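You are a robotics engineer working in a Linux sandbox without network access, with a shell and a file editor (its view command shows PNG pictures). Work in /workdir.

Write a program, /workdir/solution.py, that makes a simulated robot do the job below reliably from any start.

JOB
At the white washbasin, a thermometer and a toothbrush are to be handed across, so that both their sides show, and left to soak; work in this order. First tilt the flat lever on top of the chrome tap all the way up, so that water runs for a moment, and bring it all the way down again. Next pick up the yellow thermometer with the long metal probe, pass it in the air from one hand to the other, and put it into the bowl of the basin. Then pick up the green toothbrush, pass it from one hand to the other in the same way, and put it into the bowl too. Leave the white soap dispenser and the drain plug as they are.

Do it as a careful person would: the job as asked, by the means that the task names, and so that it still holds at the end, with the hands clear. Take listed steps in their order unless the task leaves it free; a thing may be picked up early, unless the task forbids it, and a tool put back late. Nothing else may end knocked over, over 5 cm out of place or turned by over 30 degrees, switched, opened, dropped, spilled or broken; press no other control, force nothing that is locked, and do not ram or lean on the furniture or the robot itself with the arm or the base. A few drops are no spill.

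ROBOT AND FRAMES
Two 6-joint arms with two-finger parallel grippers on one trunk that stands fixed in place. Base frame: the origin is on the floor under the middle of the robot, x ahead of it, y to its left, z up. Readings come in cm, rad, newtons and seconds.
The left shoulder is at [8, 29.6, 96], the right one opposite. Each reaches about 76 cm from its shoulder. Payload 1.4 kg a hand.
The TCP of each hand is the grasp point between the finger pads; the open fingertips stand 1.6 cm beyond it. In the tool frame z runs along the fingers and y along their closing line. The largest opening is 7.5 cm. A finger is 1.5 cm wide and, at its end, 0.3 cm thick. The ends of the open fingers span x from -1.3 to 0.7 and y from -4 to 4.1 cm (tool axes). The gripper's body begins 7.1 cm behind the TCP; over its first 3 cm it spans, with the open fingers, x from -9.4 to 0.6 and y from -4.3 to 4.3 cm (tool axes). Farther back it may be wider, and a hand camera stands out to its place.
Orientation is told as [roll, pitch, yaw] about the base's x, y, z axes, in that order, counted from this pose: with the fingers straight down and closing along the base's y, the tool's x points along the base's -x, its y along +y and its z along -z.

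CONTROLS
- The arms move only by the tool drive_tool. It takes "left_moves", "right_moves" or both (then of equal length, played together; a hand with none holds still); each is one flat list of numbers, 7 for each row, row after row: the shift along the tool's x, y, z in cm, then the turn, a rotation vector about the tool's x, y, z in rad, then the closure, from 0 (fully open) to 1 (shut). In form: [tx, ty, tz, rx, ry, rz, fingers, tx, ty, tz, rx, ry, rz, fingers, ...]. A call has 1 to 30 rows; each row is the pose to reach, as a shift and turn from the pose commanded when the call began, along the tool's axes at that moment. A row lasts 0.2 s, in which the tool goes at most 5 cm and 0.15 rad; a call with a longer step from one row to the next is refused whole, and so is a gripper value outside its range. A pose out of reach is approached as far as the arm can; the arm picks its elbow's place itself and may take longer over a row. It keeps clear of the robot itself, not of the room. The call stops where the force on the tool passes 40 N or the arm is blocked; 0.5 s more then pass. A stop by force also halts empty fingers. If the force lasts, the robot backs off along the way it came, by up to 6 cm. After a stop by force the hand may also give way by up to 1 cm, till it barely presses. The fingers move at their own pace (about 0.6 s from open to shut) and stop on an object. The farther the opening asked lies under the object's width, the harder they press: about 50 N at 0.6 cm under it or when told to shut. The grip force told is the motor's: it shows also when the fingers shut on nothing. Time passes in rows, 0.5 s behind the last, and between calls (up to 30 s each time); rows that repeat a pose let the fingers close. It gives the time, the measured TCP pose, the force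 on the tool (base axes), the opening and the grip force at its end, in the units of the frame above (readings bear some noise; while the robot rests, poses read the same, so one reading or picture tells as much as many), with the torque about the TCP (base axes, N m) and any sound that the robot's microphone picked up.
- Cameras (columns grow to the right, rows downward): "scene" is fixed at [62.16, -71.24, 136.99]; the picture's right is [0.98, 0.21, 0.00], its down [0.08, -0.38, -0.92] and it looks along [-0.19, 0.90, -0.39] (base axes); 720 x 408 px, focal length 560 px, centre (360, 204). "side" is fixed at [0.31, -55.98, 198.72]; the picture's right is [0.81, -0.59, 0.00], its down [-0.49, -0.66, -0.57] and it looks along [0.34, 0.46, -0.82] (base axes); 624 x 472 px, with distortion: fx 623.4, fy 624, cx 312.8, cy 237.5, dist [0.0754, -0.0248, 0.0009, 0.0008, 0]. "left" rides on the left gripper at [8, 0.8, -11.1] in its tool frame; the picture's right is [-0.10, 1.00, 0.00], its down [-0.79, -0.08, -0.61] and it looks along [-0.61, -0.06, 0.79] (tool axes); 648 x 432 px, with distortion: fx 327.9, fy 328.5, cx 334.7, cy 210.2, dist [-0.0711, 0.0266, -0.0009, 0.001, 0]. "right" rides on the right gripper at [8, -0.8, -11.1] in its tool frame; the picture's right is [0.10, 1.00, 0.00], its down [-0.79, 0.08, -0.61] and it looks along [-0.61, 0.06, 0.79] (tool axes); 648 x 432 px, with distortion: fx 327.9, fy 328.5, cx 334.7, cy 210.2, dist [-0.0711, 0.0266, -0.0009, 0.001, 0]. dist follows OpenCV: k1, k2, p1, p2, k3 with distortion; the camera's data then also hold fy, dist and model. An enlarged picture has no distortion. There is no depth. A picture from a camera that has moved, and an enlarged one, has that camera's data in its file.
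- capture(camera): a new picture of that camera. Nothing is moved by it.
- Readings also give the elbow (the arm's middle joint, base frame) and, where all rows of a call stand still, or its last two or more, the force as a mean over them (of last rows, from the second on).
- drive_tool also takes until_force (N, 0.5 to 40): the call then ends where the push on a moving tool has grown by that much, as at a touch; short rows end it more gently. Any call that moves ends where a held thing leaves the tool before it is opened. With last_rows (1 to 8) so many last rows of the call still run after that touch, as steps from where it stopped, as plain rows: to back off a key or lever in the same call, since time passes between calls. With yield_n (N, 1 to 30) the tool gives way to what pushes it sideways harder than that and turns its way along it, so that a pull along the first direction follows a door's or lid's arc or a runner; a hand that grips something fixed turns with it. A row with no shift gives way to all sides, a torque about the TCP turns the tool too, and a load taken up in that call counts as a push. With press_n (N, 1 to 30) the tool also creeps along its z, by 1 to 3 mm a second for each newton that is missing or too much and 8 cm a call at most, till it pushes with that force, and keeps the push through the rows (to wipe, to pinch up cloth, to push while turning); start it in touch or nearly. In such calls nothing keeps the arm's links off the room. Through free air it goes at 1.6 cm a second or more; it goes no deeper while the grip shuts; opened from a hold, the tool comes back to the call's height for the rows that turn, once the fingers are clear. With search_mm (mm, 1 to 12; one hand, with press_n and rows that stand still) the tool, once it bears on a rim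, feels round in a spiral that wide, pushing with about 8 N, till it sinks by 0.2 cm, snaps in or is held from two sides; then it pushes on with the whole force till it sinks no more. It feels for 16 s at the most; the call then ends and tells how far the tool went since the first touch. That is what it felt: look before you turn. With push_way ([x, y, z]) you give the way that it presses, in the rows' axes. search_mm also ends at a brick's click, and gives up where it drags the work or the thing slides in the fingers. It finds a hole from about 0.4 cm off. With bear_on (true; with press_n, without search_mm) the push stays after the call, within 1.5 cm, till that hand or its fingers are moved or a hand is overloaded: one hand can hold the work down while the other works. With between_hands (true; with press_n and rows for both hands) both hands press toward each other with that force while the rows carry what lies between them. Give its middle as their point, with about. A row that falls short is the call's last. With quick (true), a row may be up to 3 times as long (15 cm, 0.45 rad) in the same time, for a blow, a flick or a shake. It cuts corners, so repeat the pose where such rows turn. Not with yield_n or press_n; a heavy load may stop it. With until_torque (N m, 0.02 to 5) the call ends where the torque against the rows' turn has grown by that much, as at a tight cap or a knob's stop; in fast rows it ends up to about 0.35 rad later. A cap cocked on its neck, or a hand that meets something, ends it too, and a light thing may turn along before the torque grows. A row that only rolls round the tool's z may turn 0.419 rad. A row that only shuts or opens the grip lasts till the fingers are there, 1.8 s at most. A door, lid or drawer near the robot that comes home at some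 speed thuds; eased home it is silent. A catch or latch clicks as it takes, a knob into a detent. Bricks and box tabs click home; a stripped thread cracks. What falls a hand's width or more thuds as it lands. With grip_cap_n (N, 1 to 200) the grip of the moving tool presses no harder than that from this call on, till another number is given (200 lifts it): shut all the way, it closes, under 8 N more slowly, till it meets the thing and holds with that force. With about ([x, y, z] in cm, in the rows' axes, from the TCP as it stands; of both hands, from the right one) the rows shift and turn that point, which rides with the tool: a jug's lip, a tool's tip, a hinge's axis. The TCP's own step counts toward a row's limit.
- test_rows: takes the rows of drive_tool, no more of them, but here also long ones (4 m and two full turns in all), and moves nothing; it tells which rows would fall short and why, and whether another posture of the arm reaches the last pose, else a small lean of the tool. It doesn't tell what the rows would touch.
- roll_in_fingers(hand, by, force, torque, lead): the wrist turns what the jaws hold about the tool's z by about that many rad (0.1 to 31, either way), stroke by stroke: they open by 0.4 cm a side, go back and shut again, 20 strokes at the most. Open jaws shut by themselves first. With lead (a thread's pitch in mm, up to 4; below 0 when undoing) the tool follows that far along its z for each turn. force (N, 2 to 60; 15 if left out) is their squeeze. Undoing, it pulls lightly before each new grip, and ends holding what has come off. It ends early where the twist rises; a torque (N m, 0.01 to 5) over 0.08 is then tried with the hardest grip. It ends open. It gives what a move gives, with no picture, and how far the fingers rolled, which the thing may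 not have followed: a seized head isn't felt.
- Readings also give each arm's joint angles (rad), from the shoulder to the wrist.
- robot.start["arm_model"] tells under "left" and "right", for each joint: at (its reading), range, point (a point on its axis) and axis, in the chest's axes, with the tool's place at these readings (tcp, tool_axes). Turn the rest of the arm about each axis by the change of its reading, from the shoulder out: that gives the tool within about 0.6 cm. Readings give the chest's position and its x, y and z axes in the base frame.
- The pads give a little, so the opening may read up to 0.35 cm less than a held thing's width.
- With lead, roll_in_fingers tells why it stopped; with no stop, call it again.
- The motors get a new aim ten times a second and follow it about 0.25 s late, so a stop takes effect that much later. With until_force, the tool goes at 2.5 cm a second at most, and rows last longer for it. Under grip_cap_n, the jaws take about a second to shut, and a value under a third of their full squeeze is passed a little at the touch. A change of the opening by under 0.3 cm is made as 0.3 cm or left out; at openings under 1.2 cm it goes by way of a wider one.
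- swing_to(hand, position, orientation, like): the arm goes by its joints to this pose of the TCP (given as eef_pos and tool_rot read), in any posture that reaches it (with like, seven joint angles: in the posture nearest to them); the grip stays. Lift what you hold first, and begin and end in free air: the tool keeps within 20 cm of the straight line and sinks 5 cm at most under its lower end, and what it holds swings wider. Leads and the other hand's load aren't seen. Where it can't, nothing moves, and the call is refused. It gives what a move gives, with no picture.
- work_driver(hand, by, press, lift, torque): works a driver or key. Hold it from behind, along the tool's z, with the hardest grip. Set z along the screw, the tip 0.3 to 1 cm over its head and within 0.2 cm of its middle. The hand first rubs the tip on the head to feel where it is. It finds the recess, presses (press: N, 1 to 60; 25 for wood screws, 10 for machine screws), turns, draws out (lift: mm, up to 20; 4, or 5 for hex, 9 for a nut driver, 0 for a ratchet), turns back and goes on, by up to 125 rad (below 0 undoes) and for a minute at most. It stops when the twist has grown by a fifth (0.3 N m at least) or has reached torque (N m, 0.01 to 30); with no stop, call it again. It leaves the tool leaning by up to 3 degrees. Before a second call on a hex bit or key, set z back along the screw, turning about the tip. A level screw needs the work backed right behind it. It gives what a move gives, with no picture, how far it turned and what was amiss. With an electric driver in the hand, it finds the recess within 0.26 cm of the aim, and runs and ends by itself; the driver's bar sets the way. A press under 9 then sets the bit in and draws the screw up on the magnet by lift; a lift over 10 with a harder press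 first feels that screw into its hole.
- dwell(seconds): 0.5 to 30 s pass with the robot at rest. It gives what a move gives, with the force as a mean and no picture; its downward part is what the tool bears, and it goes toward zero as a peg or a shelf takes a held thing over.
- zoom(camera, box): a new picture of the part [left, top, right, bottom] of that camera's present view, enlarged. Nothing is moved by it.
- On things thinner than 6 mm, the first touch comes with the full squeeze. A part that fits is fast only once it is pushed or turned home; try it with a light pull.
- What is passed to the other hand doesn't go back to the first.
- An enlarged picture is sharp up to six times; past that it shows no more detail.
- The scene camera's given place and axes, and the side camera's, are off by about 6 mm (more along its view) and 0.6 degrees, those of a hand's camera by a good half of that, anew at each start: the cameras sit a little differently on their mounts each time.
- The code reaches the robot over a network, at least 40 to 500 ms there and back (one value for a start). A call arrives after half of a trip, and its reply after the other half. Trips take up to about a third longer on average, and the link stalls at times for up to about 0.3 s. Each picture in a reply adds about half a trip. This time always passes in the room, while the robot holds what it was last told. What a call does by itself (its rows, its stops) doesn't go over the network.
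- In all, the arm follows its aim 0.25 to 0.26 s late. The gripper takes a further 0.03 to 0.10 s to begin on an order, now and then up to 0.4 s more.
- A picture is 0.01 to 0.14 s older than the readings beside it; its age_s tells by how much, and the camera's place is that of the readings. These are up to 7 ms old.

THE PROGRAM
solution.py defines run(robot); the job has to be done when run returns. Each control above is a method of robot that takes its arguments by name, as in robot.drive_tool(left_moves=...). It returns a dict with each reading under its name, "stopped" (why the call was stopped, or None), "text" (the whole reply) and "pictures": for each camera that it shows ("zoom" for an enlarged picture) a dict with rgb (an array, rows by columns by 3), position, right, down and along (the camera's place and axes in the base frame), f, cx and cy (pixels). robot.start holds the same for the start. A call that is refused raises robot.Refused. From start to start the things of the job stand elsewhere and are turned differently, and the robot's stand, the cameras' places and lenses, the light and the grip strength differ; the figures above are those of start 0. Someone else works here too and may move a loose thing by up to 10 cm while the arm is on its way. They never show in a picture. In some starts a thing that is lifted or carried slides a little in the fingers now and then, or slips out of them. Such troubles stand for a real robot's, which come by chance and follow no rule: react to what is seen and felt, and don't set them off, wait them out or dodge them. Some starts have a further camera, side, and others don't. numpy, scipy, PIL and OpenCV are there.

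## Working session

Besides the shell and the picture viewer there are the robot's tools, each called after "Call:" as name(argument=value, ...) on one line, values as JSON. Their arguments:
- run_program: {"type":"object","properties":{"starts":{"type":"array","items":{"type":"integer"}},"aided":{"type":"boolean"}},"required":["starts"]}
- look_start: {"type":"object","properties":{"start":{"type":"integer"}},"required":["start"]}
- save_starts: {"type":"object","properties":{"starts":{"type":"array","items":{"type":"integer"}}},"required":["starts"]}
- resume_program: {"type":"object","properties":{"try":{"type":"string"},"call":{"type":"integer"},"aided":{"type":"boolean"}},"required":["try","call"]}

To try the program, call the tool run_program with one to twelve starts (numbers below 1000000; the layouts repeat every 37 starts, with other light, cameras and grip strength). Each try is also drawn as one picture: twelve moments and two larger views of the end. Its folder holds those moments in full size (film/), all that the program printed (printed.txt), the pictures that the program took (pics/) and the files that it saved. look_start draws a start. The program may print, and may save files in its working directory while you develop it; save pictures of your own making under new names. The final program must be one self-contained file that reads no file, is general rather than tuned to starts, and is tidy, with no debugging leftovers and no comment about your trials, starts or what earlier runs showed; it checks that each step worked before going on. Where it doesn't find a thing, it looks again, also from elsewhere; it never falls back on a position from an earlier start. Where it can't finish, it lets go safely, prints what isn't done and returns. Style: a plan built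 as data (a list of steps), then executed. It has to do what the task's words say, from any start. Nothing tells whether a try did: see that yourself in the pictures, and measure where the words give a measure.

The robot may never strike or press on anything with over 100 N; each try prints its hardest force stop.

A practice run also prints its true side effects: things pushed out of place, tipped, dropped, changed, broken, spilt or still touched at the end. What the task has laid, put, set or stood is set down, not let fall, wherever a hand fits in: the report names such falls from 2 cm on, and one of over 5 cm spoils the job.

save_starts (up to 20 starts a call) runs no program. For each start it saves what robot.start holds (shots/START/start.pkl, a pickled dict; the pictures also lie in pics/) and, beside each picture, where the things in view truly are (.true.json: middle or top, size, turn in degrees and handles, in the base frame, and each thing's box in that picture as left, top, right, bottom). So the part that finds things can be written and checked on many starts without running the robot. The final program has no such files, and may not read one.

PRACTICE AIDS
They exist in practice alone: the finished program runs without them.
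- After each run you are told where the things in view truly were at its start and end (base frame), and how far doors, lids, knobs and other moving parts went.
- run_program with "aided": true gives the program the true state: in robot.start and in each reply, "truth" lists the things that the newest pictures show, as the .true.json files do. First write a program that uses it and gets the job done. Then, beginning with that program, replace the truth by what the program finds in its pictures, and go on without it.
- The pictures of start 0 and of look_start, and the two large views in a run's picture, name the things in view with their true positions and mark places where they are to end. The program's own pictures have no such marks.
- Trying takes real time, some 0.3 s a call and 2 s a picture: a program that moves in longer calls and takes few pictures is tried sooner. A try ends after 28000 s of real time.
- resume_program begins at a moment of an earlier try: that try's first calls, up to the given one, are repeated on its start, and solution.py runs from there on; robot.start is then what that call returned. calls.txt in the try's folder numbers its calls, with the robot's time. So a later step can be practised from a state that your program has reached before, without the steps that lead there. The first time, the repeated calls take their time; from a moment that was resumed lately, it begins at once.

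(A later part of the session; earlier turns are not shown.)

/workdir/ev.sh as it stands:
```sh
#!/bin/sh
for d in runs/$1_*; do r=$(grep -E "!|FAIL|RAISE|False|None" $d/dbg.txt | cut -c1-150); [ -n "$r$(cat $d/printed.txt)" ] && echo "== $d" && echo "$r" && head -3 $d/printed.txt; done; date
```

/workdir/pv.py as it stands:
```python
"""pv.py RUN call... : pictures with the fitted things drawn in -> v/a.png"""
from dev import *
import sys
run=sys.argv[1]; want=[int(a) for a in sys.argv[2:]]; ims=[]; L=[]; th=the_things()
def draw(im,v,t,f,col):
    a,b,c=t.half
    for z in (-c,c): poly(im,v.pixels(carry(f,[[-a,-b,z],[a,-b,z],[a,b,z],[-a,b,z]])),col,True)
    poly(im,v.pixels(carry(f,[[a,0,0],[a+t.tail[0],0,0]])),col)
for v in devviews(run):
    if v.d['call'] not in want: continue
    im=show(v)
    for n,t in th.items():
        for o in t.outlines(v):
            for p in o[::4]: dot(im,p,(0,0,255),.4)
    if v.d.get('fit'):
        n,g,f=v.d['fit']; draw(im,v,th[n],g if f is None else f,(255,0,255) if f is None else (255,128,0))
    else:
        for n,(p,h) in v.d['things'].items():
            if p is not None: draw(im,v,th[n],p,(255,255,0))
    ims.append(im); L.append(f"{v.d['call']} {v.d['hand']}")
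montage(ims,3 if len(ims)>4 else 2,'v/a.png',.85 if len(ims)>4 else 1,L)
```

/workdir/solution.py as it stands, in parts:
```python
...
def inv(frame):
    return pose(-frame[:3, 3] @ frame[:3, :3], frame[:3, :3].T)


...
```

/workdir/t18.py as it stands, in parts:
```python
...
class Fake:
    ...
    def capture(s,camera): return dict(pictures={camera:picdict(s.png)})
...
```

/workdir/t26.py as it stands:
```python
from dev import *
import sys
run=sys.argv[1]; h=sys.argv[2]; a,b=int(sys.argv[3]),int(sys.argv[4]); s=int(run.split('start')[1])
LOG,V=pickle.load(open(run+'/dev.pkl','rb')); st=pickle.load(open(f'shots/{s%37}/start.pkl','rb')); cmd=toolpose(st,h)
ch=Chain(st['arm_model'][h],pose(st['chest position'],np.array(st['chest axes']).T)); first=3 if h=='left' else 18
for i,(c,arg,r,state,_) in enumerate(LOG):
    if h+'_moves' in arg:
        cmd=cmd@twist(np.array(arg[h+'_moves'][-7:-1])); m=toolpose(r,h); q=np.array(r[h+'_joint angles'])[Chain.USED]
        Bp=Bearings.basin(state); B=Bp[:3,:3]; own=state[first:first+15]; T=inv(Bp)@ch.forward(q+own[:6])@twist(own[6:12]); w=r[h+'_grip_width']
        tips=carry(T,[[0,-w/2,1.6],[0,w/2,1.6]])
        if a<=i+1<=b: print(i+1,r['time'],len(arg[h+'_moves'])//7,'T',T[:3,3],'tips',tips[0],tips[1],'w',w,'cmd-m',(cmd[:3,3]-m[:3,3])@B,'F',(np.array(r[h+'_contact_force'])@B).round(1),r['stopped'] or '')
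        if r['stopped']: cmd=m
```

```bash
cd /workdir && ./ev.sh 021; cut -c1-200 runs/021_start245/dbg.txt | head -170
```

```text
== runs/021_start240
  close_in left False
  take_up left False
  plan_pick 1.4s None
  plan_pick 1.2s None
  RAISED Setback('no hand can get at the toothbrush') 
    fit hand None
    fit hand None
    fit hand None
    fit hand None
    fit hand None
    fit hand None
    fit hand None
== runs/021_start241
    fit hand None
    fit hand None
    fit hand None
    fit hand None
== runs/021_start245
   ! 51 None ['heard: click']
   ! 57 None ['heard: thud, thud']
  close_in left False
  RAISED Setback("the toothbrush wasn't found") 
  RAISED Setback("the toothbrush wasn't found") 
  RAISED Setback("the toothbrush wasn't found") 
  RAISED Setback("the toothbrush wasn't found") 
  RAISED Setback("the toothbrush wasn't found") 
Not done: handing the toothbrush across into the bowl, taking the hands away (the toothbrush wasn't found).
== runs/021_start246
   ! 33 stopped in row 4 (left hand): the held thing left the tool; the commanded pose is now the measured one ['stopped in row 4 (left hand): the hel
  RAISED Setback('the thermometer slipped out of the fingers') 
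== runs/021_start249
   ! 31 stopped in row 4 (left hand): the held thing left the tool; the commanded pose is now the measured one ['stopped in row 4 (left hand): the hel
  RAISED Setback('the thermometer slipped out of the fingers') 
    fit hand None
    fit hand None
    fit hand None
    fit hand None
    fit hand None
    fit hand None
    fit hand None
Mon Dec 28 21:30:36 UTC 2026
STEP find_basin call 0 t 0
  look 3 right 123456 49 at [-32.94  -2.14 105.28] step [ 0.26 -2.16  0.51] [-1.6  2.   2.4]
    spot thermometer [-0.4 19.1 86.3] -94 v1.0 
    spot toothbrush [-10.6  26.3  86.3] 6 v0.6 
STEP fork_lever call 3 t 5.2
  look 5 right 123567 51 at [-14.38  -0.39 102.44] step [0.52 0.4  0.07] [-0.3 -0.7 -0.4]
    settle right [0.16] True
STEP swing_lever up call 7 t 18.1
  lever 28.9 [ 0.8 -0.9 -2.4]
  lever 29.0 [ 1.3  0.3 -1.9]
STEP let_run 1.0 call 9 t 29.6
STEP swing_lever down call 10 t 31.4
  lever -1.0 [-0.3  0.   2.9]
  lever -1.1 [0.  0.3 1.9]
STEP leave_lever call 12 t 43.6
STEP look_over call 13 t 45.8
  grip 15 right 7.5 -> 7.47 0.1 at [-33.06   0.02 105.99] moved [-0.01  0.01  0.07] F [ 0.7  1.3 -2.3]
  look 16 right 1234 48 at [-33.01   0.14 106.05] step [-0.07  0.12 -0.02] [-0.2  0.2 -0. ]
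    spot thermometer [-0.4 19.  86.3] -93 v1.9 
    spot toothbrush [-10.7  26.3  86.3] 6 v1.1 
  look 18 left 0235 39 at [-9.34 35.47 95.45] step [ 0.68 -0.4   0.33] [0.1 3.2 0.7]
    spot toothbrush [-10.9  25.9  86.3] 6 v2.2 
  look 20 left 0123 36 at [-5.   22.12 96.54] step [-0.03  0.01 -0.11] [ 0.5  0.6 -0.4]
    spot thermometer [-0.7 18.9 86.4] -92 v3.2 
    spot toothbrush [-11.   25.9  86.3] 6 v2.2 
STEP pick_up thermometer call 20 t 63.3
  plan_pick 1.6s ('[ 1.3 -0.1  1.3] x[-0.84  0.06 -0.54] z[ 0.54  0.09 -0.83]', np.float64(4.8))
  look 22 left 023 30 at [-1.41 21.06 92.59] step [ 0.13 -0.17 -0.14] [ 0.2 -0.   0.1]
    spot thermometer [-0.8 19.1 86.4] -93 v4.4 
    spot toothbrush [-11.1  26.2  86.3] 6 v2.2 
    settle left [0.16, 0.13] True
  look 25 left 023 32 at [-0.9  19.35 90.11] step [0.06 0.11 0.03] [-0.1 -0.   0.1]
    spot thermometer [-0.9 19.  86.4] -93 v5.6 
  close_in left True
  grip 28 left 1.9 -> 2.54 59.2 at [-1.14 17.85 87.45] moved [-0.11  0.08 -0.1 ] F [0.1 0.6 3.7]
  take_up left True
  look 30 left 023 35 at [-3.25 18.11 90.37] step [0.03 0.1  0.08] [-0.   0.1  0. ]
    fit hand 1.00 [-0.13 -0.    0.17] [ 1. -1.  0.] 
STEP pass_across thermometer call 30 t 83.5
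  plan_pass 0.2s [-18.5   6.7  92.2] x[-0.97  0.19  0.17] z[-0.21 -0.97 -0.1 ]
  look 33 left 0467 37 at [-18.59   6.45  91.72] step [-0.02  0.05  0.35] [-0.8 -1.1 -0.2]
    fit hand 1.00 [-0.22 -0.03  0.09] [ 1.  1. -0.] 
  look 35 right 267 29 at [-28.56   5.33  93.08] step [-0.26  0.1   0.02] [0.6 0.5 0.1]
    fit offer 1.00 [-0.47 -0.   -1.11] [-0. -4. -0.] 
    settle right [0.09] True
  look 37 right  0 at [-26.72   6.24  92.81] step [ 0.01 -0.   -0.03] [-0. -0.  0.]
    fit offer 0.80 [-0.51  0.03 -0.92] [ 0. -1. -1.] 
    settle right [0.1] True
  look 39 right  0 at [-23.46   8.03  92.64] step [ 0.   -0.   -0.02] [-0. -0.  0.]
    fit offer 0.79 [-0.09  0.01 -0.53] [-0. -0. -1.] 
  grip 40 right 1.9 -> 2.48 58.0 at [-23.4    8.09  92.68] moved [0.06 0.06 0.04] F [-1.8  0.6  1.8]
  grip 41 left 5.0 -> 5.02 0.1 at [-18.53   6.47  91.69] moved [0.08 0.02 0.01] F [-0.1 -1.6  0.9]
  grip 43 right 0 -> 2.48 58.3 at [-23.4    8.09  92.6 ] moved [0. 0. 0.] F [-1.3  0.3  0.3]
STEP lay_in_bowl thermometer call 43 t 119.0
  grip 46 left 7.5 -> 7.5 0.1 at [-9.1  35.03 96.02] moved [-0.    0.08 -0.02] F [-1.3 -0.  -1.5]
  look 47 right 02467 44 at [-23.55   7.93  92.53] step [-0.09 -0.04 -0.2 ] [ 0.3  0.2 -0.1]
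    fit hand 1.00 [-0.31  0.03  0.05] [ 3. -3.  0.] 
  plan_lay 4.4s [-23.5   5.1  76.4] x[-0.   -1.   -0.02] z[-0.   -0.02  1.  ]
  look 49 right 1 4 at [-23.64   8.01  82.16] step [0. 0. 0.] [0. 0. 0.]
    fit hand 1.00 [-0.03  0.02 -0.03] [-2. -0.  0.] 
    settle right [0.15] True
   ! 51 None ['heard: click']
  grip 52 right 4.0 -> 3.97 0.1 at [-23.59   7.8   78.22] moved [-0.14 -0.06 -0.29] F [-2.  -0.   2.5]
  look 54 right 12 12 at [-24.18   9.57  84.39] step [-0.27 -0.5   0.31] [0.  0.3 0.3]
    spot thermometer [-23.7   3.5  77. ] -90 v0.8 
STEP pick_up toothbrush call 54 t 152.9
  grip 56 right 7.5 -> 7.47 0.1 at [-33.17   0.13 105.93] moved [0.02 0.08 0.07] F [ 2.2 -1.5  1.3]
  plan_pick 1.2s ('[-3.2 -0.   1.2] x[-0.93  0.   -0.37] z[ 0.37 -0.   -0.93]', np.float64(3.2))
   ! 57 None ['heard: thud, thud']
  look 58 left 235 26 at [-16.43  25.9   93.31] step [-0.32  0.12 -0.26] [ 0.5 -0.4 -0.3]
  close_in left False
  grip 60 left 7.5 -> 7.5 0.0 at [-8.92 34.96 96.06] moved [0.03 0.04 0.03] F [ 2.6 -1.4  0.9]
  look 62 right 123456 59 at [-33.29   0.42 106.06] step [ 0.13  0.41 -0.22] [-0.4 -0.3 -0.2]
  look 64 left 0235 44 at [-9.25 35.13 95.78] step [ 0.   -0.16  0.1 ] [-0.2  0.2 -0. ]
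  look 66 right 01234 52 at [-30.24   6.86 102.01] step [ 0.15 -0.28 -0.06] [ 0.2 -0.1  0.3]
    spot thermometer [-23.4   3.8  76.7] -90 v1.8 
  look 69 left 0123 35 at [-4.86 22.11 96.31] step [0.14 0.16 0.06] [ 0.1  0.4 -0. ]
    spot thermometer [-23.8   3.6  76.9] -90 v2.7 
  look 72 right 01234 57 at [-30.08  -2.99  98.06] step [ 0.07 -0.04 -0.06] [0.1 0.  0. ]
    spot thermometer [-23.5   4.   76.7] -89 v3.6 
  look 75 left 023 33 at [-18.88  23.79  96.95] step [-0.01 -0.02 -0.06] [-0.1 -0.2  0.1]
    spot thermometer [-23.9   3.4  76.8] -89 v4.5 
  look 78 right 01235 55 at [-37.93   6.18 106.  ] step [ 0.01  0.22 -0.01] [-0.3 -0.2 -0.2]
  look 81 left 1 7 at [-29.93  24.16  97.86] step [0. 0. 0.] [0. 0. 0.]
    spot thermometer [-23.8   3.4  77. ] -90 v5.1 
  RAISED Setback("the toothbrush wasn't found") 
STEP make_safe call 81 t 219.3
STEP pick_up toothbrush call 82 t 224.4
  look 84 right 123456 64 at [-32.88  -0.03 105.87] step [-0.05  0.05  0.12] [-0.   0.1 -0.1]
  look 86 left 0235 47 at [-9.2 34.8 96. ] step [-0.11 -0.25  0.1 ] [ 0.1 -0.2  0.1]
  look 88 right 01234 54 at [-30.22   6.87 101.98] step [ 0.09 -0.22 -0.04] [ 0.2 -0.1  0.2]
    spot thermometer [-23.5   3.8  76.7] -90 v6.0 
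  look 91 left 023 29 at [-4.84 22.12 96.28] step [0.01 0.16 0.05] [-0.1 -0.   0.2]
    spot thermometer [-23.8   3.4  76.9] -90 v6.9 
  look 94 right 01234 55 at [-30.    -2.91  98.14] step [-0.06  0.03 -0.06] [0.1 0.  0.1]
    spot thermometer [-23.5   4.   76.8] -90 v7.8 
  look 97 left 023 34 at [-18.89  24.02  96.89] step [ 0.06  0.08 -0.09] [-0.3  0.1 -0.1]
    spot thermometer [-23.9   3.3  76.8] -89 v8.6 
  look 100 right 012356 59 at [-38.     6.12 106.09] step [ 0.05  0.1  -0.02] [-0.2 -0.  -0.2]
  look 103 left 1 7 at [-29.96  24.13  97.8 ] step [0. 0. 0.] [0. 0. 0.]
    spot thermometer [-23.7   3.2  76.9] -90 v9.3 
  RAISED Setback("the toothbrush wasn't found") 
STEP make_safe call 103 t 266.0
STEP pick_up toothbrush call 104 t 271.1
  look 106 right 123456 64 at [-32.93   0.02 105.99] step [-0.09  0.05  0.05] [-0.   0.  -0.2]
  look 108 left 0235 45 at [-9.2  35.04 95.95] step [ 0.01 -0.14  0.11] [ 0.2 -0.1  0. ]
  look 110 right 01234 53 at [-30.17   6.85 102.03] step [ 0.11 -0.15 -0.  ] [ 0.1 -0.   0.2]
    spot thermometer [-23.5   3.8  76.8] -90 v10.2 
  look 113 left 0123 35 at [-4.85 22.11 96.41] step [ 0.07  0.15 -0.02] [ 0.1  0.3 -0.1]
    spot thermometer [-23.7   3.6  76.9] -90 v11.2 
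  look 116 right 01234 57 at [-29.99  -2.92  98.1 ] step [-0.02 -0.03 -0.06] [0.1 0.1 0.2]
    spot thermometer [-23.6   4.   76.8] -90 v12.1 
  look 119 left 023 33 at [-18.92  24.    96.92] step [ 0.02  0.02 -0.07] [-0.2 -0.1  0. ]
    spot thermometer [-23.8   3.4  76.8] -89 v12.9 
  look 122 right 012356 59 at [-38.01   6.14 106.12] step [ 0.08  0.13 -0.  ] [-0.2 -0.  -0.3]
  look 125 left 1 8 at [-30.03  24.3   97.78] step [ 0.03 -0.02 -0.01] [ 0.1  0.1 -0.1]
    spot thermometer [-23.8   3.6  76.9] -89 v13.5 
  RAISED Setback("the toothbrush wasn't found") 
STEP make_safe call 125 t 314.7
STEP pick_up toothbrush call 126 t 319.8
  look 128 right 123456 64 at [-32.85   0.02 106.06] step [-0.08 -0.05  0.04] [ 0.1 -0.1  0. ]
  look 130 left 0235 46 at [-9.26 34.93 96.08] step [-0.18 -0.17 -0.06] [ 0.1 -0.2 -0. ]
  look 132 right 01234 51 at [-30.01   7.04 101.92] step [-0.01  0.01  0.03] [0.  0.1 0.1]
    spot thermometer [-23.5   3.8  76.8] -90 v14.5 
  look 135 left 023 31 at [-4.89 21.78 96.52] step [0.07 0.03 0.07] [0.  0.  0.2]
    spot thermometer [-23.8   3.6  77.1] -90 v15.3 
  look 138 right 01234 57 at [-30.    -3.    98.13] step [-0.01 -0.04  0.01] [-0.   0.   0.1]
    spot thermometer [-23.5   4.   76.8] -89 v16.2 
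  look 141 left 023 34 at [-18.89  24.    96.83] step [ 0.02  0.06 -0.04] [-0.2  0.  -0.1]
    spot thermometer [-23.9   3.3  76.8] -89 v17.0 
  look 144 right 01235 56 at [-38.16   6.07 106.17] step [ 0.05  0.11 -0.05] [-0.2 -0.2 -0.3]
  look 147 left 1 9 at [-29.97  24.1   97.83] step [ 0.05 -0.05  0.01] [ 0.2  0.2 -0.2]
    spot thermometer [-23.8   3.5  76.9] -90 v17.7 
  RAISED Setback("the toothbrush wasn't found") 
STEP make_safe call 147 t 363.2
STEP pick_up toothbrush call 148 t 367.8
  look 150 right 123456 63 at [-32.99   0.09 105.92] step [-0.08 -0.03  0.02] [ 0.1  0.  -0. ]
  look 152 left 0235 47 at [-9.01 34.81 96.15] step [-0.08  0.02 -0.07] [-0.  -0.2 -0.1]
  look 154 right 01234 56 at [-30.18   6.9  101.9 ] step [ 0.09 -0.12 -0.  ] [0.  0.1 0.1]
    spot thermometer [-23.5   3.8  76.8] -90 v18.7 
  look 157 left 023 30 at [-4.98 21.98 96.5 ] step [0.   0.01 0.01] [0.1 0.  0.1]
    spot thermometer [-23.9   3.5  77. ] -90 v19.7 
  look 160 right 01234 58 at [-30.01  -2.92  98.09] step [-0.07  0.02 -0.08] [0.1 0.  0.1]
    spot thermometer [-23.6   4.   76.8] -90 v20.6 
  look 163 left 023 34 at [-18.8   24.1   96.83] step [ 0.03  0.03 -0.02] [-0.1  0.  -0. ]
    spot thermometer [-23.9   3.3  76.8] -90 v21.5 
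  look 166 right 012356 61 at [-38.09   6.17 106.03] step [ 0.02  0.06 -0.05] [-0.2 -0.2 -0.1]
  look 169 left 1 8 at [-29.91  24.15  97.74] step [ 0.04  0.01 -0.03] [ 0.   0.1 -0.2]
    spot thermometer [-23.8   3.5  77. ] -90 v22.1 
  RAISED Setback("the toothbrush wasn't found") 
STEP make_safe call 169 t 411.2
END 170 416.0
```

View /workdir/runs/021_start245/film.png

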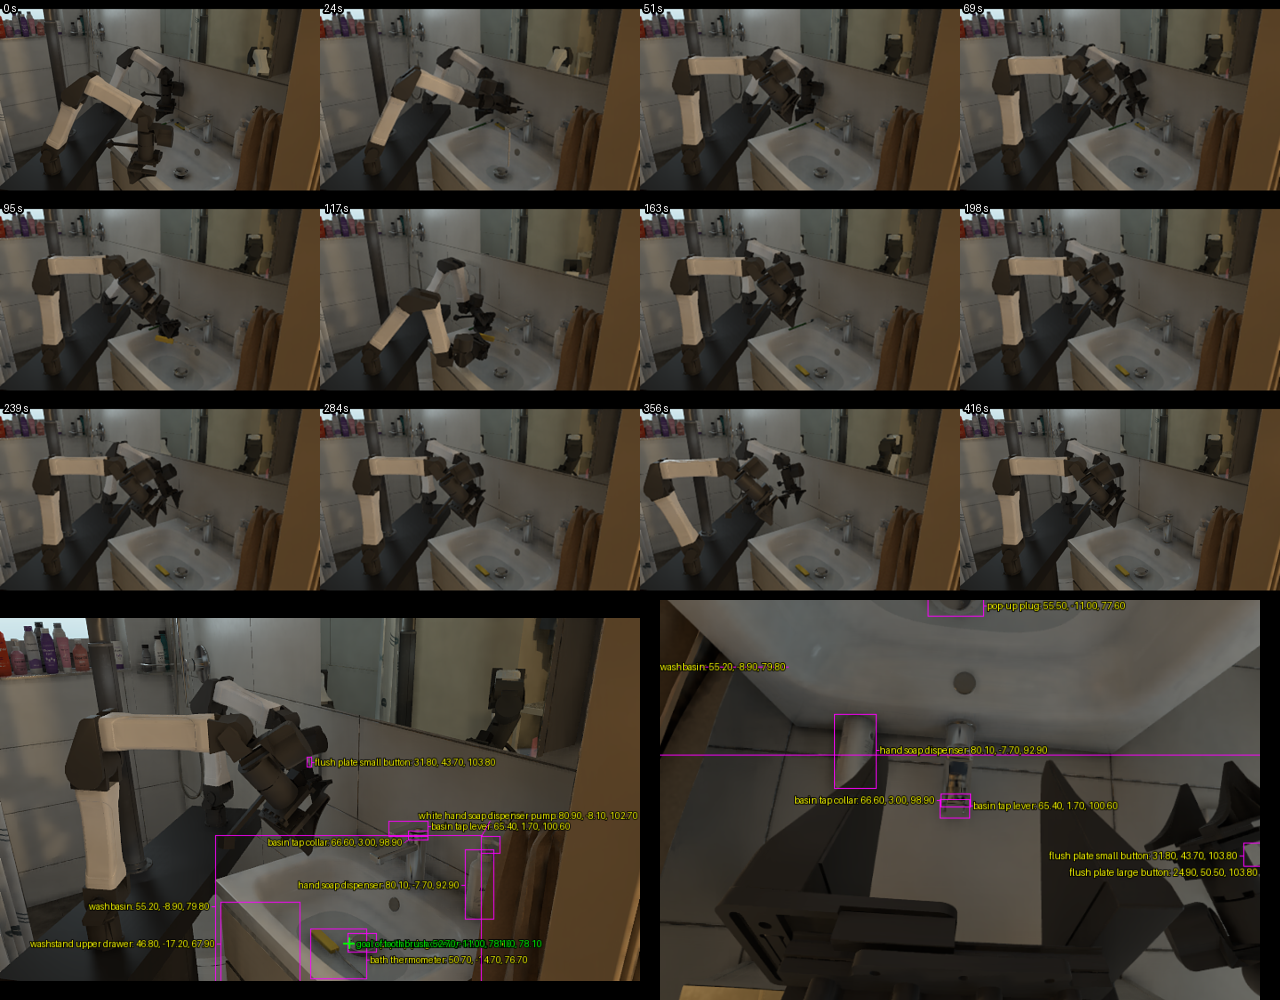

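```bash
cd /workdir && python3 t28.py runs/021_start245 left 57; python3 t26.py runs/021_start245 left 44 60; sed -n 50,62p runs/021_start245/calls.txt; python3 pv.py runs/021_start245 18 20 22 58; ls runs/021_start245/film
```

```text
[-9.62 34.7  96.17] z [ 0.09 -0.28 -0.96] hand [ 7.96  9.87 10.54] links [ 2.99 25.4  24.41] [-0.65 -1.9   1.6   0.  ]
[-10.18  34.43  96.04] z [ 0.1  -0.25 -0.96] hand [ 7.98  9.6  10.2 ] links [ 3.29 25.18 24.13] [-0.65 -1.9   1.6   0.  ]
[-10.75  34.12  95.91] z [ 0.11 -0.23 -0.97] hand [8.07 9.32 9.87] links [ 3.51 24.95 23.85] [-0.65 -1.9   1.6   0.  ]
[-11.3   33.76  95.78] z [ 0.12 -0.21 -0.97] hand [8.23 9.04 9.51] links [ 3.72 24.71 23.59] [-0.65 -1.9   1.6   0.  ]
[-11.84  33.36  95.65] z [ 0.13 -0.18 -0.97] hand [8.47 8.76 9.1 ] links [ 4.02 24.46 23.31] [-0.65 -1.9   1.6   0.  ]
[-12.37  32.92  95.51] z [ 0.15 -0.16 -0.98] hand [8.77 8.49 8.7 ] links [ 4.41 24.2  23.05] [-0.65 -1.9   1.6   0.  ]
[-12.88  32.44  95.35] z [ 0.16 -0.14 -0.98] hand [9.14 8.16 8.31] links [ 4.81 23.93 22.79] [-0.65 -1.9   1.6   0.  ]
[-13.36  31.93  95.19] z [ 0.18 -0.12 -0.98] hand [9.57 7.85 7.86] links [ 5.11 23.65 22.54] [-0.65 -1.9   1.6   0.  ]
[-13.82  31.38  95.02] z [ 0.19 -0.1  -0.98] hand [10.04  7.56  7.44] links [ 5.5  23.36 22.28] [-0.65 -1.9   1.6   0.  ]
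[-14.25  30.81  94.83] z [ 0.21 -0.08 -0.97] hand [10.52  7.32  7.03] links [ 5.95 23.06 22.03] [-0.65 -1.9   1.6   0.  ]
[-14.65  30.21  94.63] z [ 0.23 -0.06 -0.97] hand [11.03  7.1   6.65] links [ 6.43 22.74 21.78] [ 0.65 -1.9   1.6   0.  ]
[-15.02  29.59  94.42] z [ 0.25 -0.04 -0.97] hand [11.57  6.88  6.18] links [ 6.94 22.42 21.52] [ 0.65 -1.9   1.6   0.  ]
[-15.37  28.95  94.2 ] z [ 0.26 -0.02 -0.96] hand [12.14  6.66  5.77] links [ 7.48 22.09 21.28] [ 0.65 -1.9   1.6   0.  ]
[-15.68  28.3   93.97] z [ 0.29 -0.01 -0.96] hand [12.72  6.44  5.39] links [ 8.05 21.75 21.02] [ 0.65 -1.9   1.6   0.  ]
[-15.95  27.64  93.74] z [ 0.31  0.01 -0.95] hand [13.33  6.22  5.08] links [ 8.64 21.4  20.77] [ 0.65 -1.9   1.6   0.  ]
[-16.19  26.97  93.52] z [ 0.33  0.02 -0.94] hand [13.97  6.01  4.88] links [ 9.25 21.04 20.51] [ 0.65 -1.6   1.6   0.  ]
[-16.4   26.3   93.29] z [ 0.35  0.04 -0.94] hand [14.63  5.81  4.74] links [ 9.89 20.67 20.28] [ 0.65 -1.6   1.6   0.  ]
[-16.51  25.9   93.16] z [ 0.36  0.04 -0.93] hand [15.03  5.7   4.72] links [10.29 20.44 20.15] [ 0.65 -1.6   1.6   0.  ]
[-16.56  25.69  93.1 ] z [ 0.37  0.05 -0.93] hand [15.24  5.65  4.72] links [10.49 20.33 20.09] [ 0.65 -1.6   1.6   0.  ]
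[-16.58  25.63  93.07] z [ 0.37  0.05 -0.93] hand [15.31  5.64  4.72] links [10.56 20.29 20.07] [ 0.65 -1.6   1.6   0.  ]
[-16.58  25.63  93.07] z [ 0.37  0.05 -0.93] hand [15.31  5.64  4.72] links [10.56 20.29 20.07] [ 0.65 -1.6   1.6   0.  ]
44 127.6 30 T [-9.09 34.91 95.91] tips [-11.47  34.39  94.19] [-6.46 34.42 94.6 ] w 5.02 cmd-m [0.07 0.01 0.6 ] F [-0.5 -0.9 -2.7] 
45 128.7 2 T [-9.09 34.96 96.05] tips [-11.46  34.46  94.33] [-6.46 34.46 94.75] w 5.02 cmd-m [0.06 0.08 0.64] F [ 0.2 -0.9 -2.3] 
46 130.5 4 T [-9.09 35.04 96.04] tips [-12.7   34.55  94.21] [-5.23 34.55 94.84] w 7.5 cmd-m [0.08 0.03 0.6 ] F [-1.3 -0.  -1.5] 
57 168.9 21 T [-16.6   25.78  92.97] tips [-15.84  24.27  91.47] [-16.18  27.44  91.49] w 3.19 cmd-m [ 0.01 -0.16  0.12] F [ 0.1  4.2 -0.8] 
59 175.3 21 T [-8.94 34.93 96.05] tips [-10.4   34.42  94.4 ] [-7.22 34.43 94.68] w 3.19 cmd-m [-0.06  0.08  0.29] F [ 0.9 -2.8  0.2] 
60 177.3 4 T [-8.91 34.97 96.08] tips [-12.5   34.46  94.23] [-5.04 34.47 94.92] w 7.5 cmd-m [-0.04  0.03  0.3 ] F [ 2.6 -1.4  0.9] 
50 146.6 s drive_tool
51 148.8 s drive_tool
52 150.5 s drive_tool
53 152.9 s drive_tool
54 153.2 s capture
55 160.8 s drive_tool
56 162.5 s drive_tool
57 168.9 s drive_tool
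58 169.1 s capture
59 175.3 s drive_tool
60 177.3 s drive_tool
61 178.9 s drive_tool
62 179.1 s capture
00_0s.png
01_24s.png
02_51s.png
03_69s.png
04_95s.png
05_117s.png
06_163s.png
07_198s.png
08_239s.png
09_284s.png
10_356s.png
11_416s.png
```

View /workdir/v/a.png

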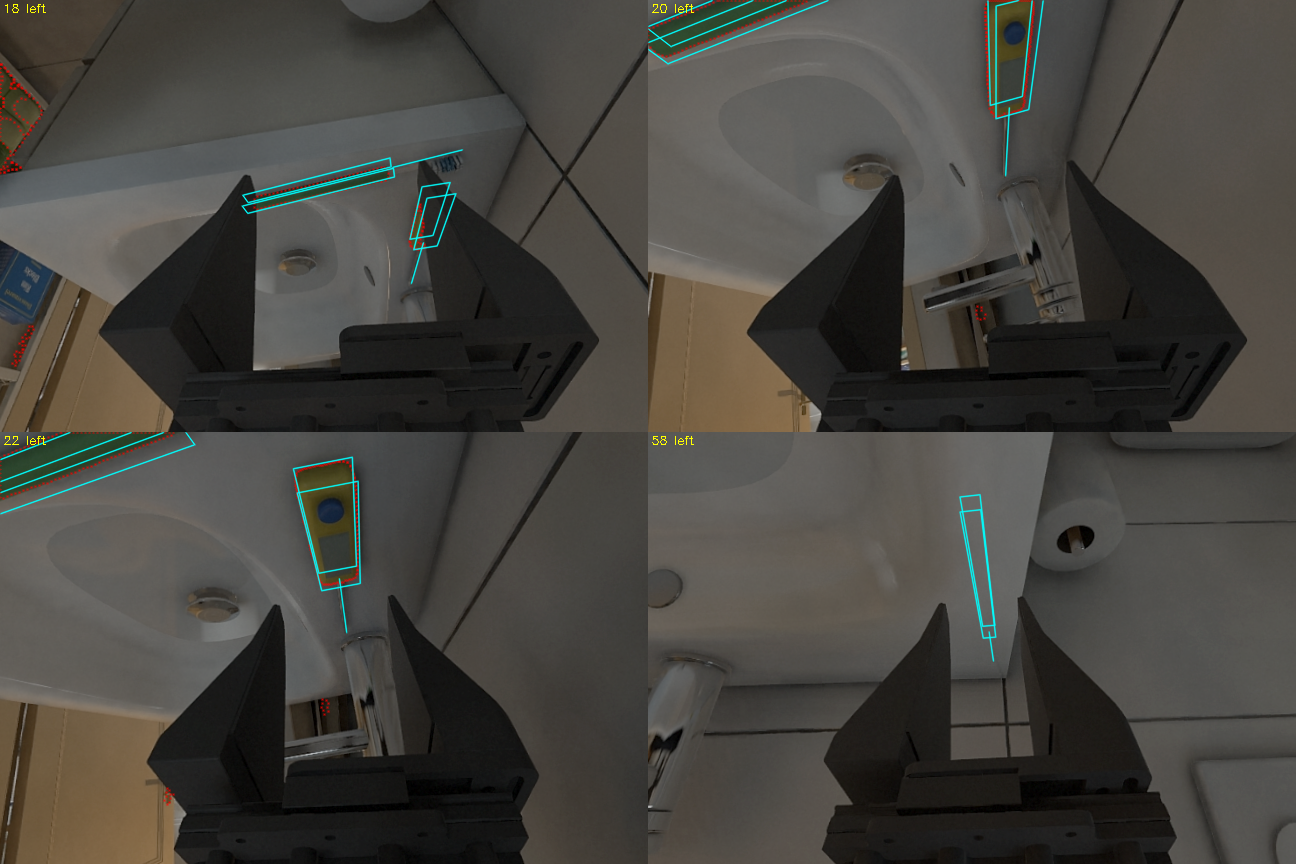

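```bash
cd /workdir && python3 - <<'EOF'
import pickle,numpy as np
LOG,V=pickle.load(open('runs/021_start245/dev.pkl','rb'))
rows=LOG[56][1]['left_moves']
open('solution.py','w').write(f'''
import numpy as np, cv2
from scipy.spatial.transform import Rotation as R
ROWS=np.reshape({rows},(-1,7))
def T(r):
    m=np.eye(4); m[:3,:3]=R.from_rotvec(r[3:6]).as_matrix(); m[:3,3]=r[:3]; return m
def run(robot):
    last=np.eye(4)
    def tell(i):
        r=robot.capture(camera="scene"); r2=robot.capture(camera="left")
        print(i,[(t["centre"],t["yaw"],t.get("tilt")) for t in r["truth"]+r2["truth"] if t["name"]=="toothbrush"])
    tell(-1)
    for i in range(0,len(ROWS),3):
        out=[]
        for r in ROWS[i:i+3]:
            m=np.linalg.inv(last)@T(r); out+=[*m[:3,3],*R.from_matrix(m[:3,:3]).as_rotvec(),r[6]]
        last=T(r); rep=robot.drive_tool(left_moves=[float(x) for x in out])
        print(rep["left_eef_pos"],rep["left_contact_force"],[l for l in rep["text"].split("\\n") if "heard" in l]); tell(i)
''')
EOF
```

```text
(no output)
```

Call:
resume_program(try="021_start245", call=56, aided=true)

```text
start 245: the program ran to its end; ended at 178 s after 23 calls; force stops 0; side effects: toothbrush green on the floor; picture: runs/022_start245/film.png
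truly, at the start (base frame, cm): basin tap lever middle [65.4, 1.8, 100.6], turned to -0.0 degrees (shut 0.0, open 28.0); bath thermometer middle [56.0, 12.0, 86.4], turned -48.0 degrees; washbasin middle [55.2, -8.9, 79.8], turned 45.0 degrees; toothbrush middle [42.2, 16.1, 86.5], turned 50.0 degrees; bath thermometer button middle [50.7, 18.0, 87.3], slid to -0.0 (shut 0.0, open 0.3); toilet roll middle [38.9, 28.3, 67.7], turned 45.0 degrees; washstand upper drawer middle [46.8, -17.2, 67.9], slid to 0.0 (shut 0.0, open 26.0); flush plate small button middle [31.8, 43.7, 103.8], slid to -0.0 (shut 0.0, open 0.3); pop-up plug middle [55.5, -11.0, 77.7], slid to 0.0 (shut 0.0, open 1.4); flush plate large button middle [24.9, 50.5, 103.8], slid to -0.0 (shut 0.0, open 0.3); basin tap collar middle [66.6, 3.0, 98.9], turned to -0.0 degrees (shut -45.0, open 45.0)
truly, at the end (base frame, cm): basin tap lever middle [65.4, 1.7, 100.6], turned to -0.0 degrees (shut 0.0, open 28.0); bath thermometer middle [50.7, -14.7, 76.7], turned -45.0 degrees; washbasin middle [55.2, -8.9, 79.8], turned 45.0 degrees; toothbrush middle [72.3, -14.9, 0.6], turned -32.0 degrees; bath thermometer button middle [44.9, -9.0, 76.1], slid to -0.0 (shut 0.0, open 0.3); toilet roll middle [38.9, 28.3, 67.7], turned 45.0 degrees; basin tap collar middle [66.6, 3.0, 98.9], turned to 0.3 degrees (shut -45.0, open 45.0); pop-up plug middle [55.5, -11.0, 77.6], slid to 0.01 (shut 0.0, open 1.4); flush plate small button middle [31.8, 43.7, 103.8], slid to -0.0 (shut 0.0, open 0.3); washstand upper drawer middle [46.8, -17.2, 67.9], slid to 0.0 (shut 0.0, open 26.0); white hand soap dispenser pump middle [80.9, -8.1, 102.7], slid to -0.0 (shut 0.0, open 1.4); hand soap dispenser middle [80.1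, -7.7, 92.9], turned 45.0 degrees; flush plate large button middle [24.9, 50.5, 103.8], slid to -0.0 (shut 0.0, open 0.3)
truly, parts that move: basin tap lever turns from 0 (shut) to 28 (open) degrees: -0 at the start, -0 to 28 on the way, -0 at the end; bath thermometer button slides from 0 (shut) to 3 (open) mm: -0 at the start, -0 to 1.9 on the way, -0 at the end; washstand upper drawer slides from 0 (shut) to 260 (open) mm: 0 at the start, 0 to 0 on the way, 0 at the end; flush plate small button slides from 0 (shut) to 3 (open) mm: -0 at the start, -0 to -0 on the way, -0 at the end; pop-up plug slides from 0 (shut) to 14 (open) mm: 0 at the start, 0 to 0.1 on the way, 0.1 at the end; flush plate large button slides from 0 (shut) to 3 (open) mm: -0 at the start, -0 to -0 on the way, -0 at the end; basin tap collar turns from -45 (shut) to 45 (open) degrees: -0 at the start, -0 to 0.3 on the way, 0.3 at the end; white hand soap dispenser pump slides from 0 (shut) to 14 (open) mm: -0 at the start, -0 to -0 on the way, -0 at the end
-1 [([42.2, 16.1, 86.5], 50.0, 1), ([42.2, 16.1, 86.5], 50.0, 1)]
[34.74, 19.14, 96.2] [-5.4, 2.1, -3.1] []
0 [([42.2, 16.1, 86.5], 50.0, 1), ([42.2, 16.1, 86.5], 50.0, 1)]
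[34.41, 17.09, 95.72] [-3.3, 2.8, -0.7] []
3 [([42.2, 16.1, 86.5], 50.0, 1), ([42.2, 16.1, 86.5], 50.0, 1)]
[34.45, 15.04, 95.15] [-3.1, 2.6, -1.3] []
6 [([42.2, 16.1, 86.5], 50.0, 1), ([42.2, 16.1, 86.5], 50.0, 1)]
[34.81, 12.92, 94.6] [-4.6, 5.3, -2.3] []
9 [([42.2, 16.1, 86.5], 50.0, 1), ([42.2, 16.1, 86.5], 50.0, 1)]
[35.42, 10.84, 93.96] [-4.1, 3.7, -1.3] []
12 [([30.6, 14.8, 58.8], 26.0, 30), ([52.6, 6.4, 8.8], -99.0, 45)]
[36.24, 9.24, 93.42] [-1.5, 2.6, -0.7] []
15 [([72.3, -14.9, 0.6], -32.0, 98), ([72.3, -14.9, 0.6], -32.0, 98)]
[36.34, 9.0, 93.28] [-3.4, 3.2, -0.4] []
18 [([72.3, -14.9, 0.6], -32.0, 98), ([72.3, -14.9, 0.6], -32.0, 98)]
```

```bash
cd /workdir && ls runs/022_start245/pics/*.png; python3 - <<'EOF'
import cv2,glob,numpy as np
fs=sorted(glob.glob('runs/022_start245/pics/*_scene.png'))[-5:-1]; ls=sorted(glob.glob('runs/022_start245/pics/*_left.png'))[-5:-1]
g=lambda im:(255*(im/255.)**.6).astype(np.uint8)
a=np.hstack([cv2.resize(g(cv2.imread(f))[60:330,200:470],(400,400)) for f in fs]); b=np.hstack([cv2.resize(g(cv2.imread(f)),(400,267)) for f in ls])
cv2.imwrite('v/a.png',np.vstack([a,b])); print(fs)
EOF
```

```text
runs/022_start245/pics/078_scene.png
runs/022_start245/pics/079_left.png
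runs/022_start245/pics/081_scene.png
runs/022_start245/pics/082_left.png
runs/022_start245/pics/084_scene.png
runs/022_start245/pics/085_left.png
runs/022_start245/pics/087_scene.png
runs/022_start245/pics/088_left.png
runs/022_start245/pics/090_scene.png
runs/022_start245/pics/091_left.png
runs/022_start245/pics/093_scene.png
runs/022_start245/pics/094_left.png
runs/022_start245/pics/096_scene.png
runs/022_start245/pics/097_left.png
runs/022_start245/pics/099_scene.png
runs/022_start245/pics/100_left.png
['runs/022_start245/pics/087_scene.png', 'runs/022_start245/pics/090_scene.png', 'runs/022_start245/pics/093_scene.png', 'runs/022_start245/pics/096_scene.png']
```

View /workdir/v/a.png

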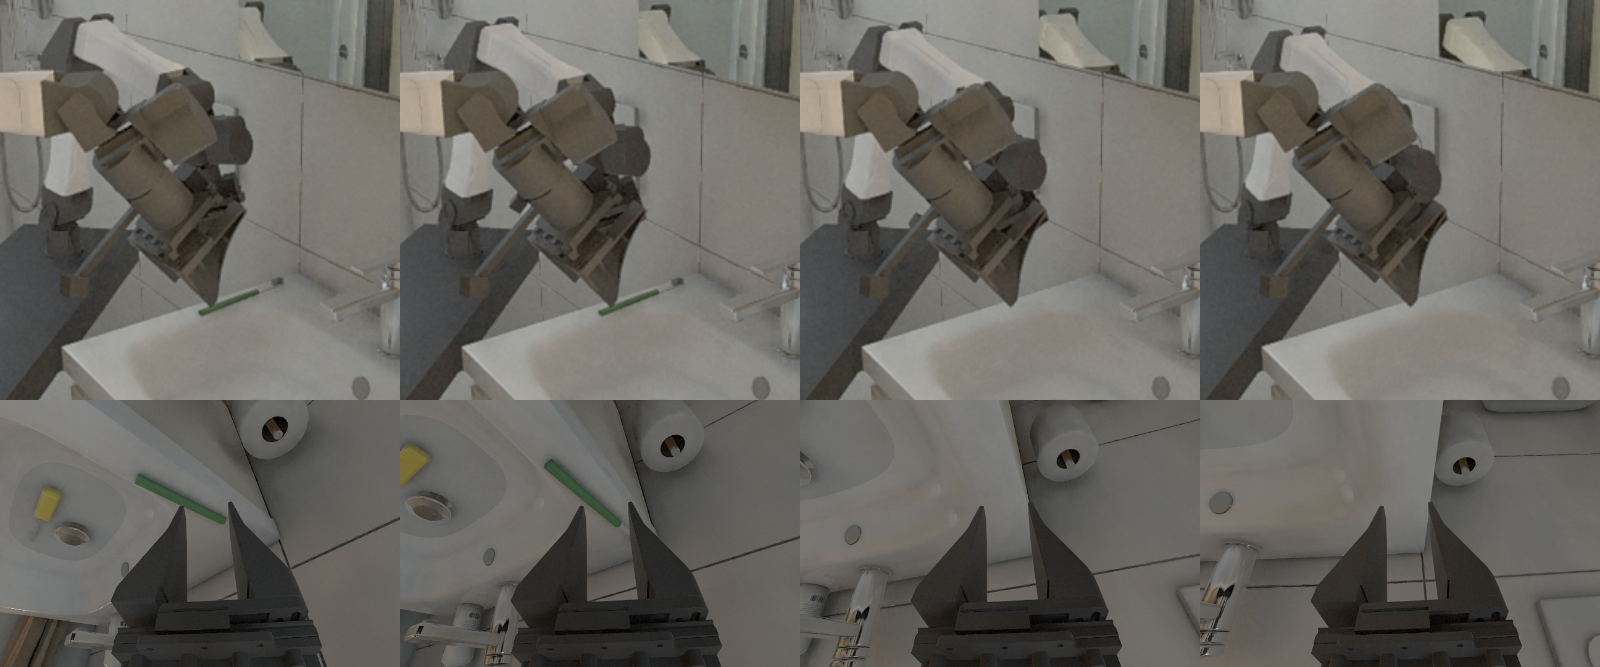

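```bash
cd /workdir; python3 t26.py runs/021_start245 right 47 54; cat t27.py; python3 t27.py runs/017_* | cut -c1-200; grep -l "heard: click" runs/01[5-9]*/dbg.txt runs/02*/dbg.txt
```

```text
48 143.9 28 T [-23.63   8.02  82.17] tips [-24.88   7.38  80.71] [-22.4    7.38  80.7 ] w 2.48 cmd-m [ 0.1   0.13 -0.22] F [-4.  -0.1  0.5] 
50 146.6 3 T [-23.32   7.9   80.22] tips [-24.54   7.23  78.75] [-22.06   7.25  78.77] w 2.48 cmd-m [-0.18  0.11 -0.58] F [0.1 0.1 1.6] 
51 148.8 7 T [-23.45   7.88  78.52] tips [-24.68   7.21  77.06] [-22.2    7.23  77.06] w 2.48 cmd-m [-0.19  0.04 -0.92] F [-0.3  0.1  3.6] 
52 150.5 4 T [-23.59   7.81  78.23] tips [-25.58   7.15  76.78] [-21.61   7.18  76.76] w 3.97 cmd-m [-0.08  0.06 -0.62] F [-2.  -0.   2.5] 
53 152.9 8 T [-23.68   9.95  84.57] tips [-25.68   9.28  83.13] [-21.71   9.32  83.08] w 3.97 cmd-m [0.34 0.12 0.84] F [-0.6 -0.9 -3. ] 
"""t27.py RUNS: moves of things that aren't held, and falls at release"""
import pickle,sys,numpy as np
np.set_printoptions(precision=1,suppress=True)
for run in sys.argv[1:]:
    LOG,V=pickle.load(open(run+'/dev.pkl','rb')); out=[]
    for name in ('bath thermometer','toothbrush'):
        seq=[(i+1,np.array(t['centre']),t['tilt'],t['yaw'],r) for i,(c,a,r,*_) in enumerate(LOG) for t in r.get('truth') or [] if t['name']==name]
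        for (i,p,t,y,r0),(j,q,u,w,r) in zip(seq,seq[1:]):
            if p[2]<87 and p[2]>85.9 and q[2]<87 and (np.linalg.norm(p-q)>0.45 or abs(t-u)>20): out.append(f'{name[-7:]} moved@{j} {q-p} tilt {t}>{u}')
            for h in ('left','right'):
                k=h+'_grip_width'
                if k in r and k in r0 and p[2]<82 and r0[h+'_grip_force']>10 and r[h+'_grip_force']<5: out.append(f'{name[-7:]} fall@{j} {p[2]-seq[-1][1][2]:.1f}') if p[2]-seq[-1][1][2]>0.01 or name=='toothbrush' else None
    print(run[5:],'; '.join(out))
017_start145 mometer fall@51 0.7; thbrush moved@64 [0.5 0.4 0. ] tilt 0>3; thbrush fall@86 0.5
017_start147 mometer fall@72 1.2; thbrush moved@32 [0.3 0.3 0. ] tilt 0>34; thbrush moved@46 [ 0.  -0.2 -0.3] tilt 34>100; thbrush moved@87 [-0.3 -0.4  0.1] tilt 100>95; thbrush fall@110 0.8
017_start150 mometer moved@23 [-4.7  5.1  0. ] tilt 2>2; mometer fall@54 0.7; thbrush fall@89 0.3
017_start153 mometer moved@30 [-1.2  0.4  0. ] tilt 3>1; mometer fall@65 0.4; thbrush moved@77 [0. 0. 0.] tilt 0>29; thbrush fall@103 0.5
017_start156 mometer fall@53 0.5; thbrush moved@65 [-0.3 -0.4  0.1] tilt 0>3; thbrush fall@89 0.4
017_start159 mometer moved@22 [-1.4 -3.1  0.2] tilt 1>2; mometer fall@59 1.1; thbrush fall@94 0.8
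017_start162 mometer fall@53 0.8; thbrush fall@91 0.9
017_start165 mometer fall@55 0.6; thbrush moved@68 [-0.4 -0.5  0.1] tilt 0>5; thbrush fall@97 0.3
017_start168 mometer moved@30 [0.3 0.  0.4] tilt 1>11; mometer fall@53 0.4; thbrush fall@86 0.7
017_start171 mometer moved@31 [0.9 1.1 0.1] tilt 1>6; mometer fall@54 0.2; thbrush moved@67 [ 1.1 -0.8  0.1] tilt 1>9; thbrush fall@89 0.3
017_start174 mometer fall@54 0.7; thbrush fall@90 0.8
017_start177 mometer fall@55 1.5; thbrush fall@93 0.4
runs/019_start214/dbg.txt
runs/020_start233/dbg.txt
runs/021_start245/dbg.txt
```

```bash
cd /workdir && for r in 019_start214 020_start233; do echo == $r; grep -B6 -A4 "heard: click" runs/$r/dbg.txt | cut -c1-170; done; for r in runs/009*; do grep -H "click" $r/dbg.txt | cut -c1-200; done; grep -h "settle" runs/021*/dbg.txt | sed 's/.*\[//; s/\].*//' | cut -d, -f1 | sort -n | tail -8
```

```text
== 019_start214
STEP lay_in_bowl thermometer call 45 t 113.7
  grip 47 left 7.5 -> 7.5 0.0 at [-9.12 35.24 95.92] moved [-0.02  0.05 -0.06] F [ 1.3 -2.4  0. ]
  look 48 right 046 28 at [-22.75   6.08  91.37] step [ 0.07 -0.11 -0.15] [-0.1 -0.2 -0. ]
    fit hand 1.00 [-0.17  0.01  0.14] [ 6. -2. -0.] err [ 0.1  -0.08  0.  ] yaw 0 tilt 97
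  plan_lay 6.1s [-25.   -5.1  76.6] x[ 0.    1.   -0.02] z[0.   0.02 1.  ]
DROP at [-22.12  -6.98  84.71] 49
   ! 50 None ['heard: click']
  RAISED Setback('the thermometer slipped out of the fingers') 
STEP make_safe call 51 t 139.6
  grip 53 right 7.5 -> 7.5 0.2 at [-33.18   0.04 105.95] moved [-0.07  0.    0.09] F [ 2.5 -1.7  2.6]
STEP pick_up thermometer call 53 t 146.1
== 020_start233
  plan_pick 2.6s ('[2.5 0.4 1.2] x[ 0.85 -0.03 -0.52] z[-0.5  -0.33 -0.8 ]', np.float64(4.8))
  look 29 left 02 14 at [-16.58  10.06  83.22] step [ 0.09 -0.12  0.02] [-0.   0.   0.1]
    spot thermometer [-16.1   4.6  76.9] 77 v0.8 err [-0.04 -0.04 -0.01] yaw -0 tilt 6
  look 32 left 02 11 at [-16.56   8.49  80.9 ] step [-0.13 -0.11 -0.12] [ 0.2  0.1 -0.1]
    spot thermometer [-16.2   4.6  76.9] 77 v1.0 err [-0.11  0.01  0.22] yaw 0 tilt 6
  close_in left True
   ! 35 None ['heard: click']
  grip 35 left 1.9 -> 2.57 53.8 at [-16.1    6.92  78.32] moved [-0.01  0.11  0.08] F [-0.9  0.2  4.4]
  take_up left True
  look 38 left 2 7 at [-17.45   6.69  82.06] step [0. 0. 0.] [0. 0. 0.]
    fit hand None
runs/009_start4/dbg.txt:   ! 53 None ['heard: click']
0.4
0.41
0.45
0.46
0.47
0.49
0.59
0.63
```

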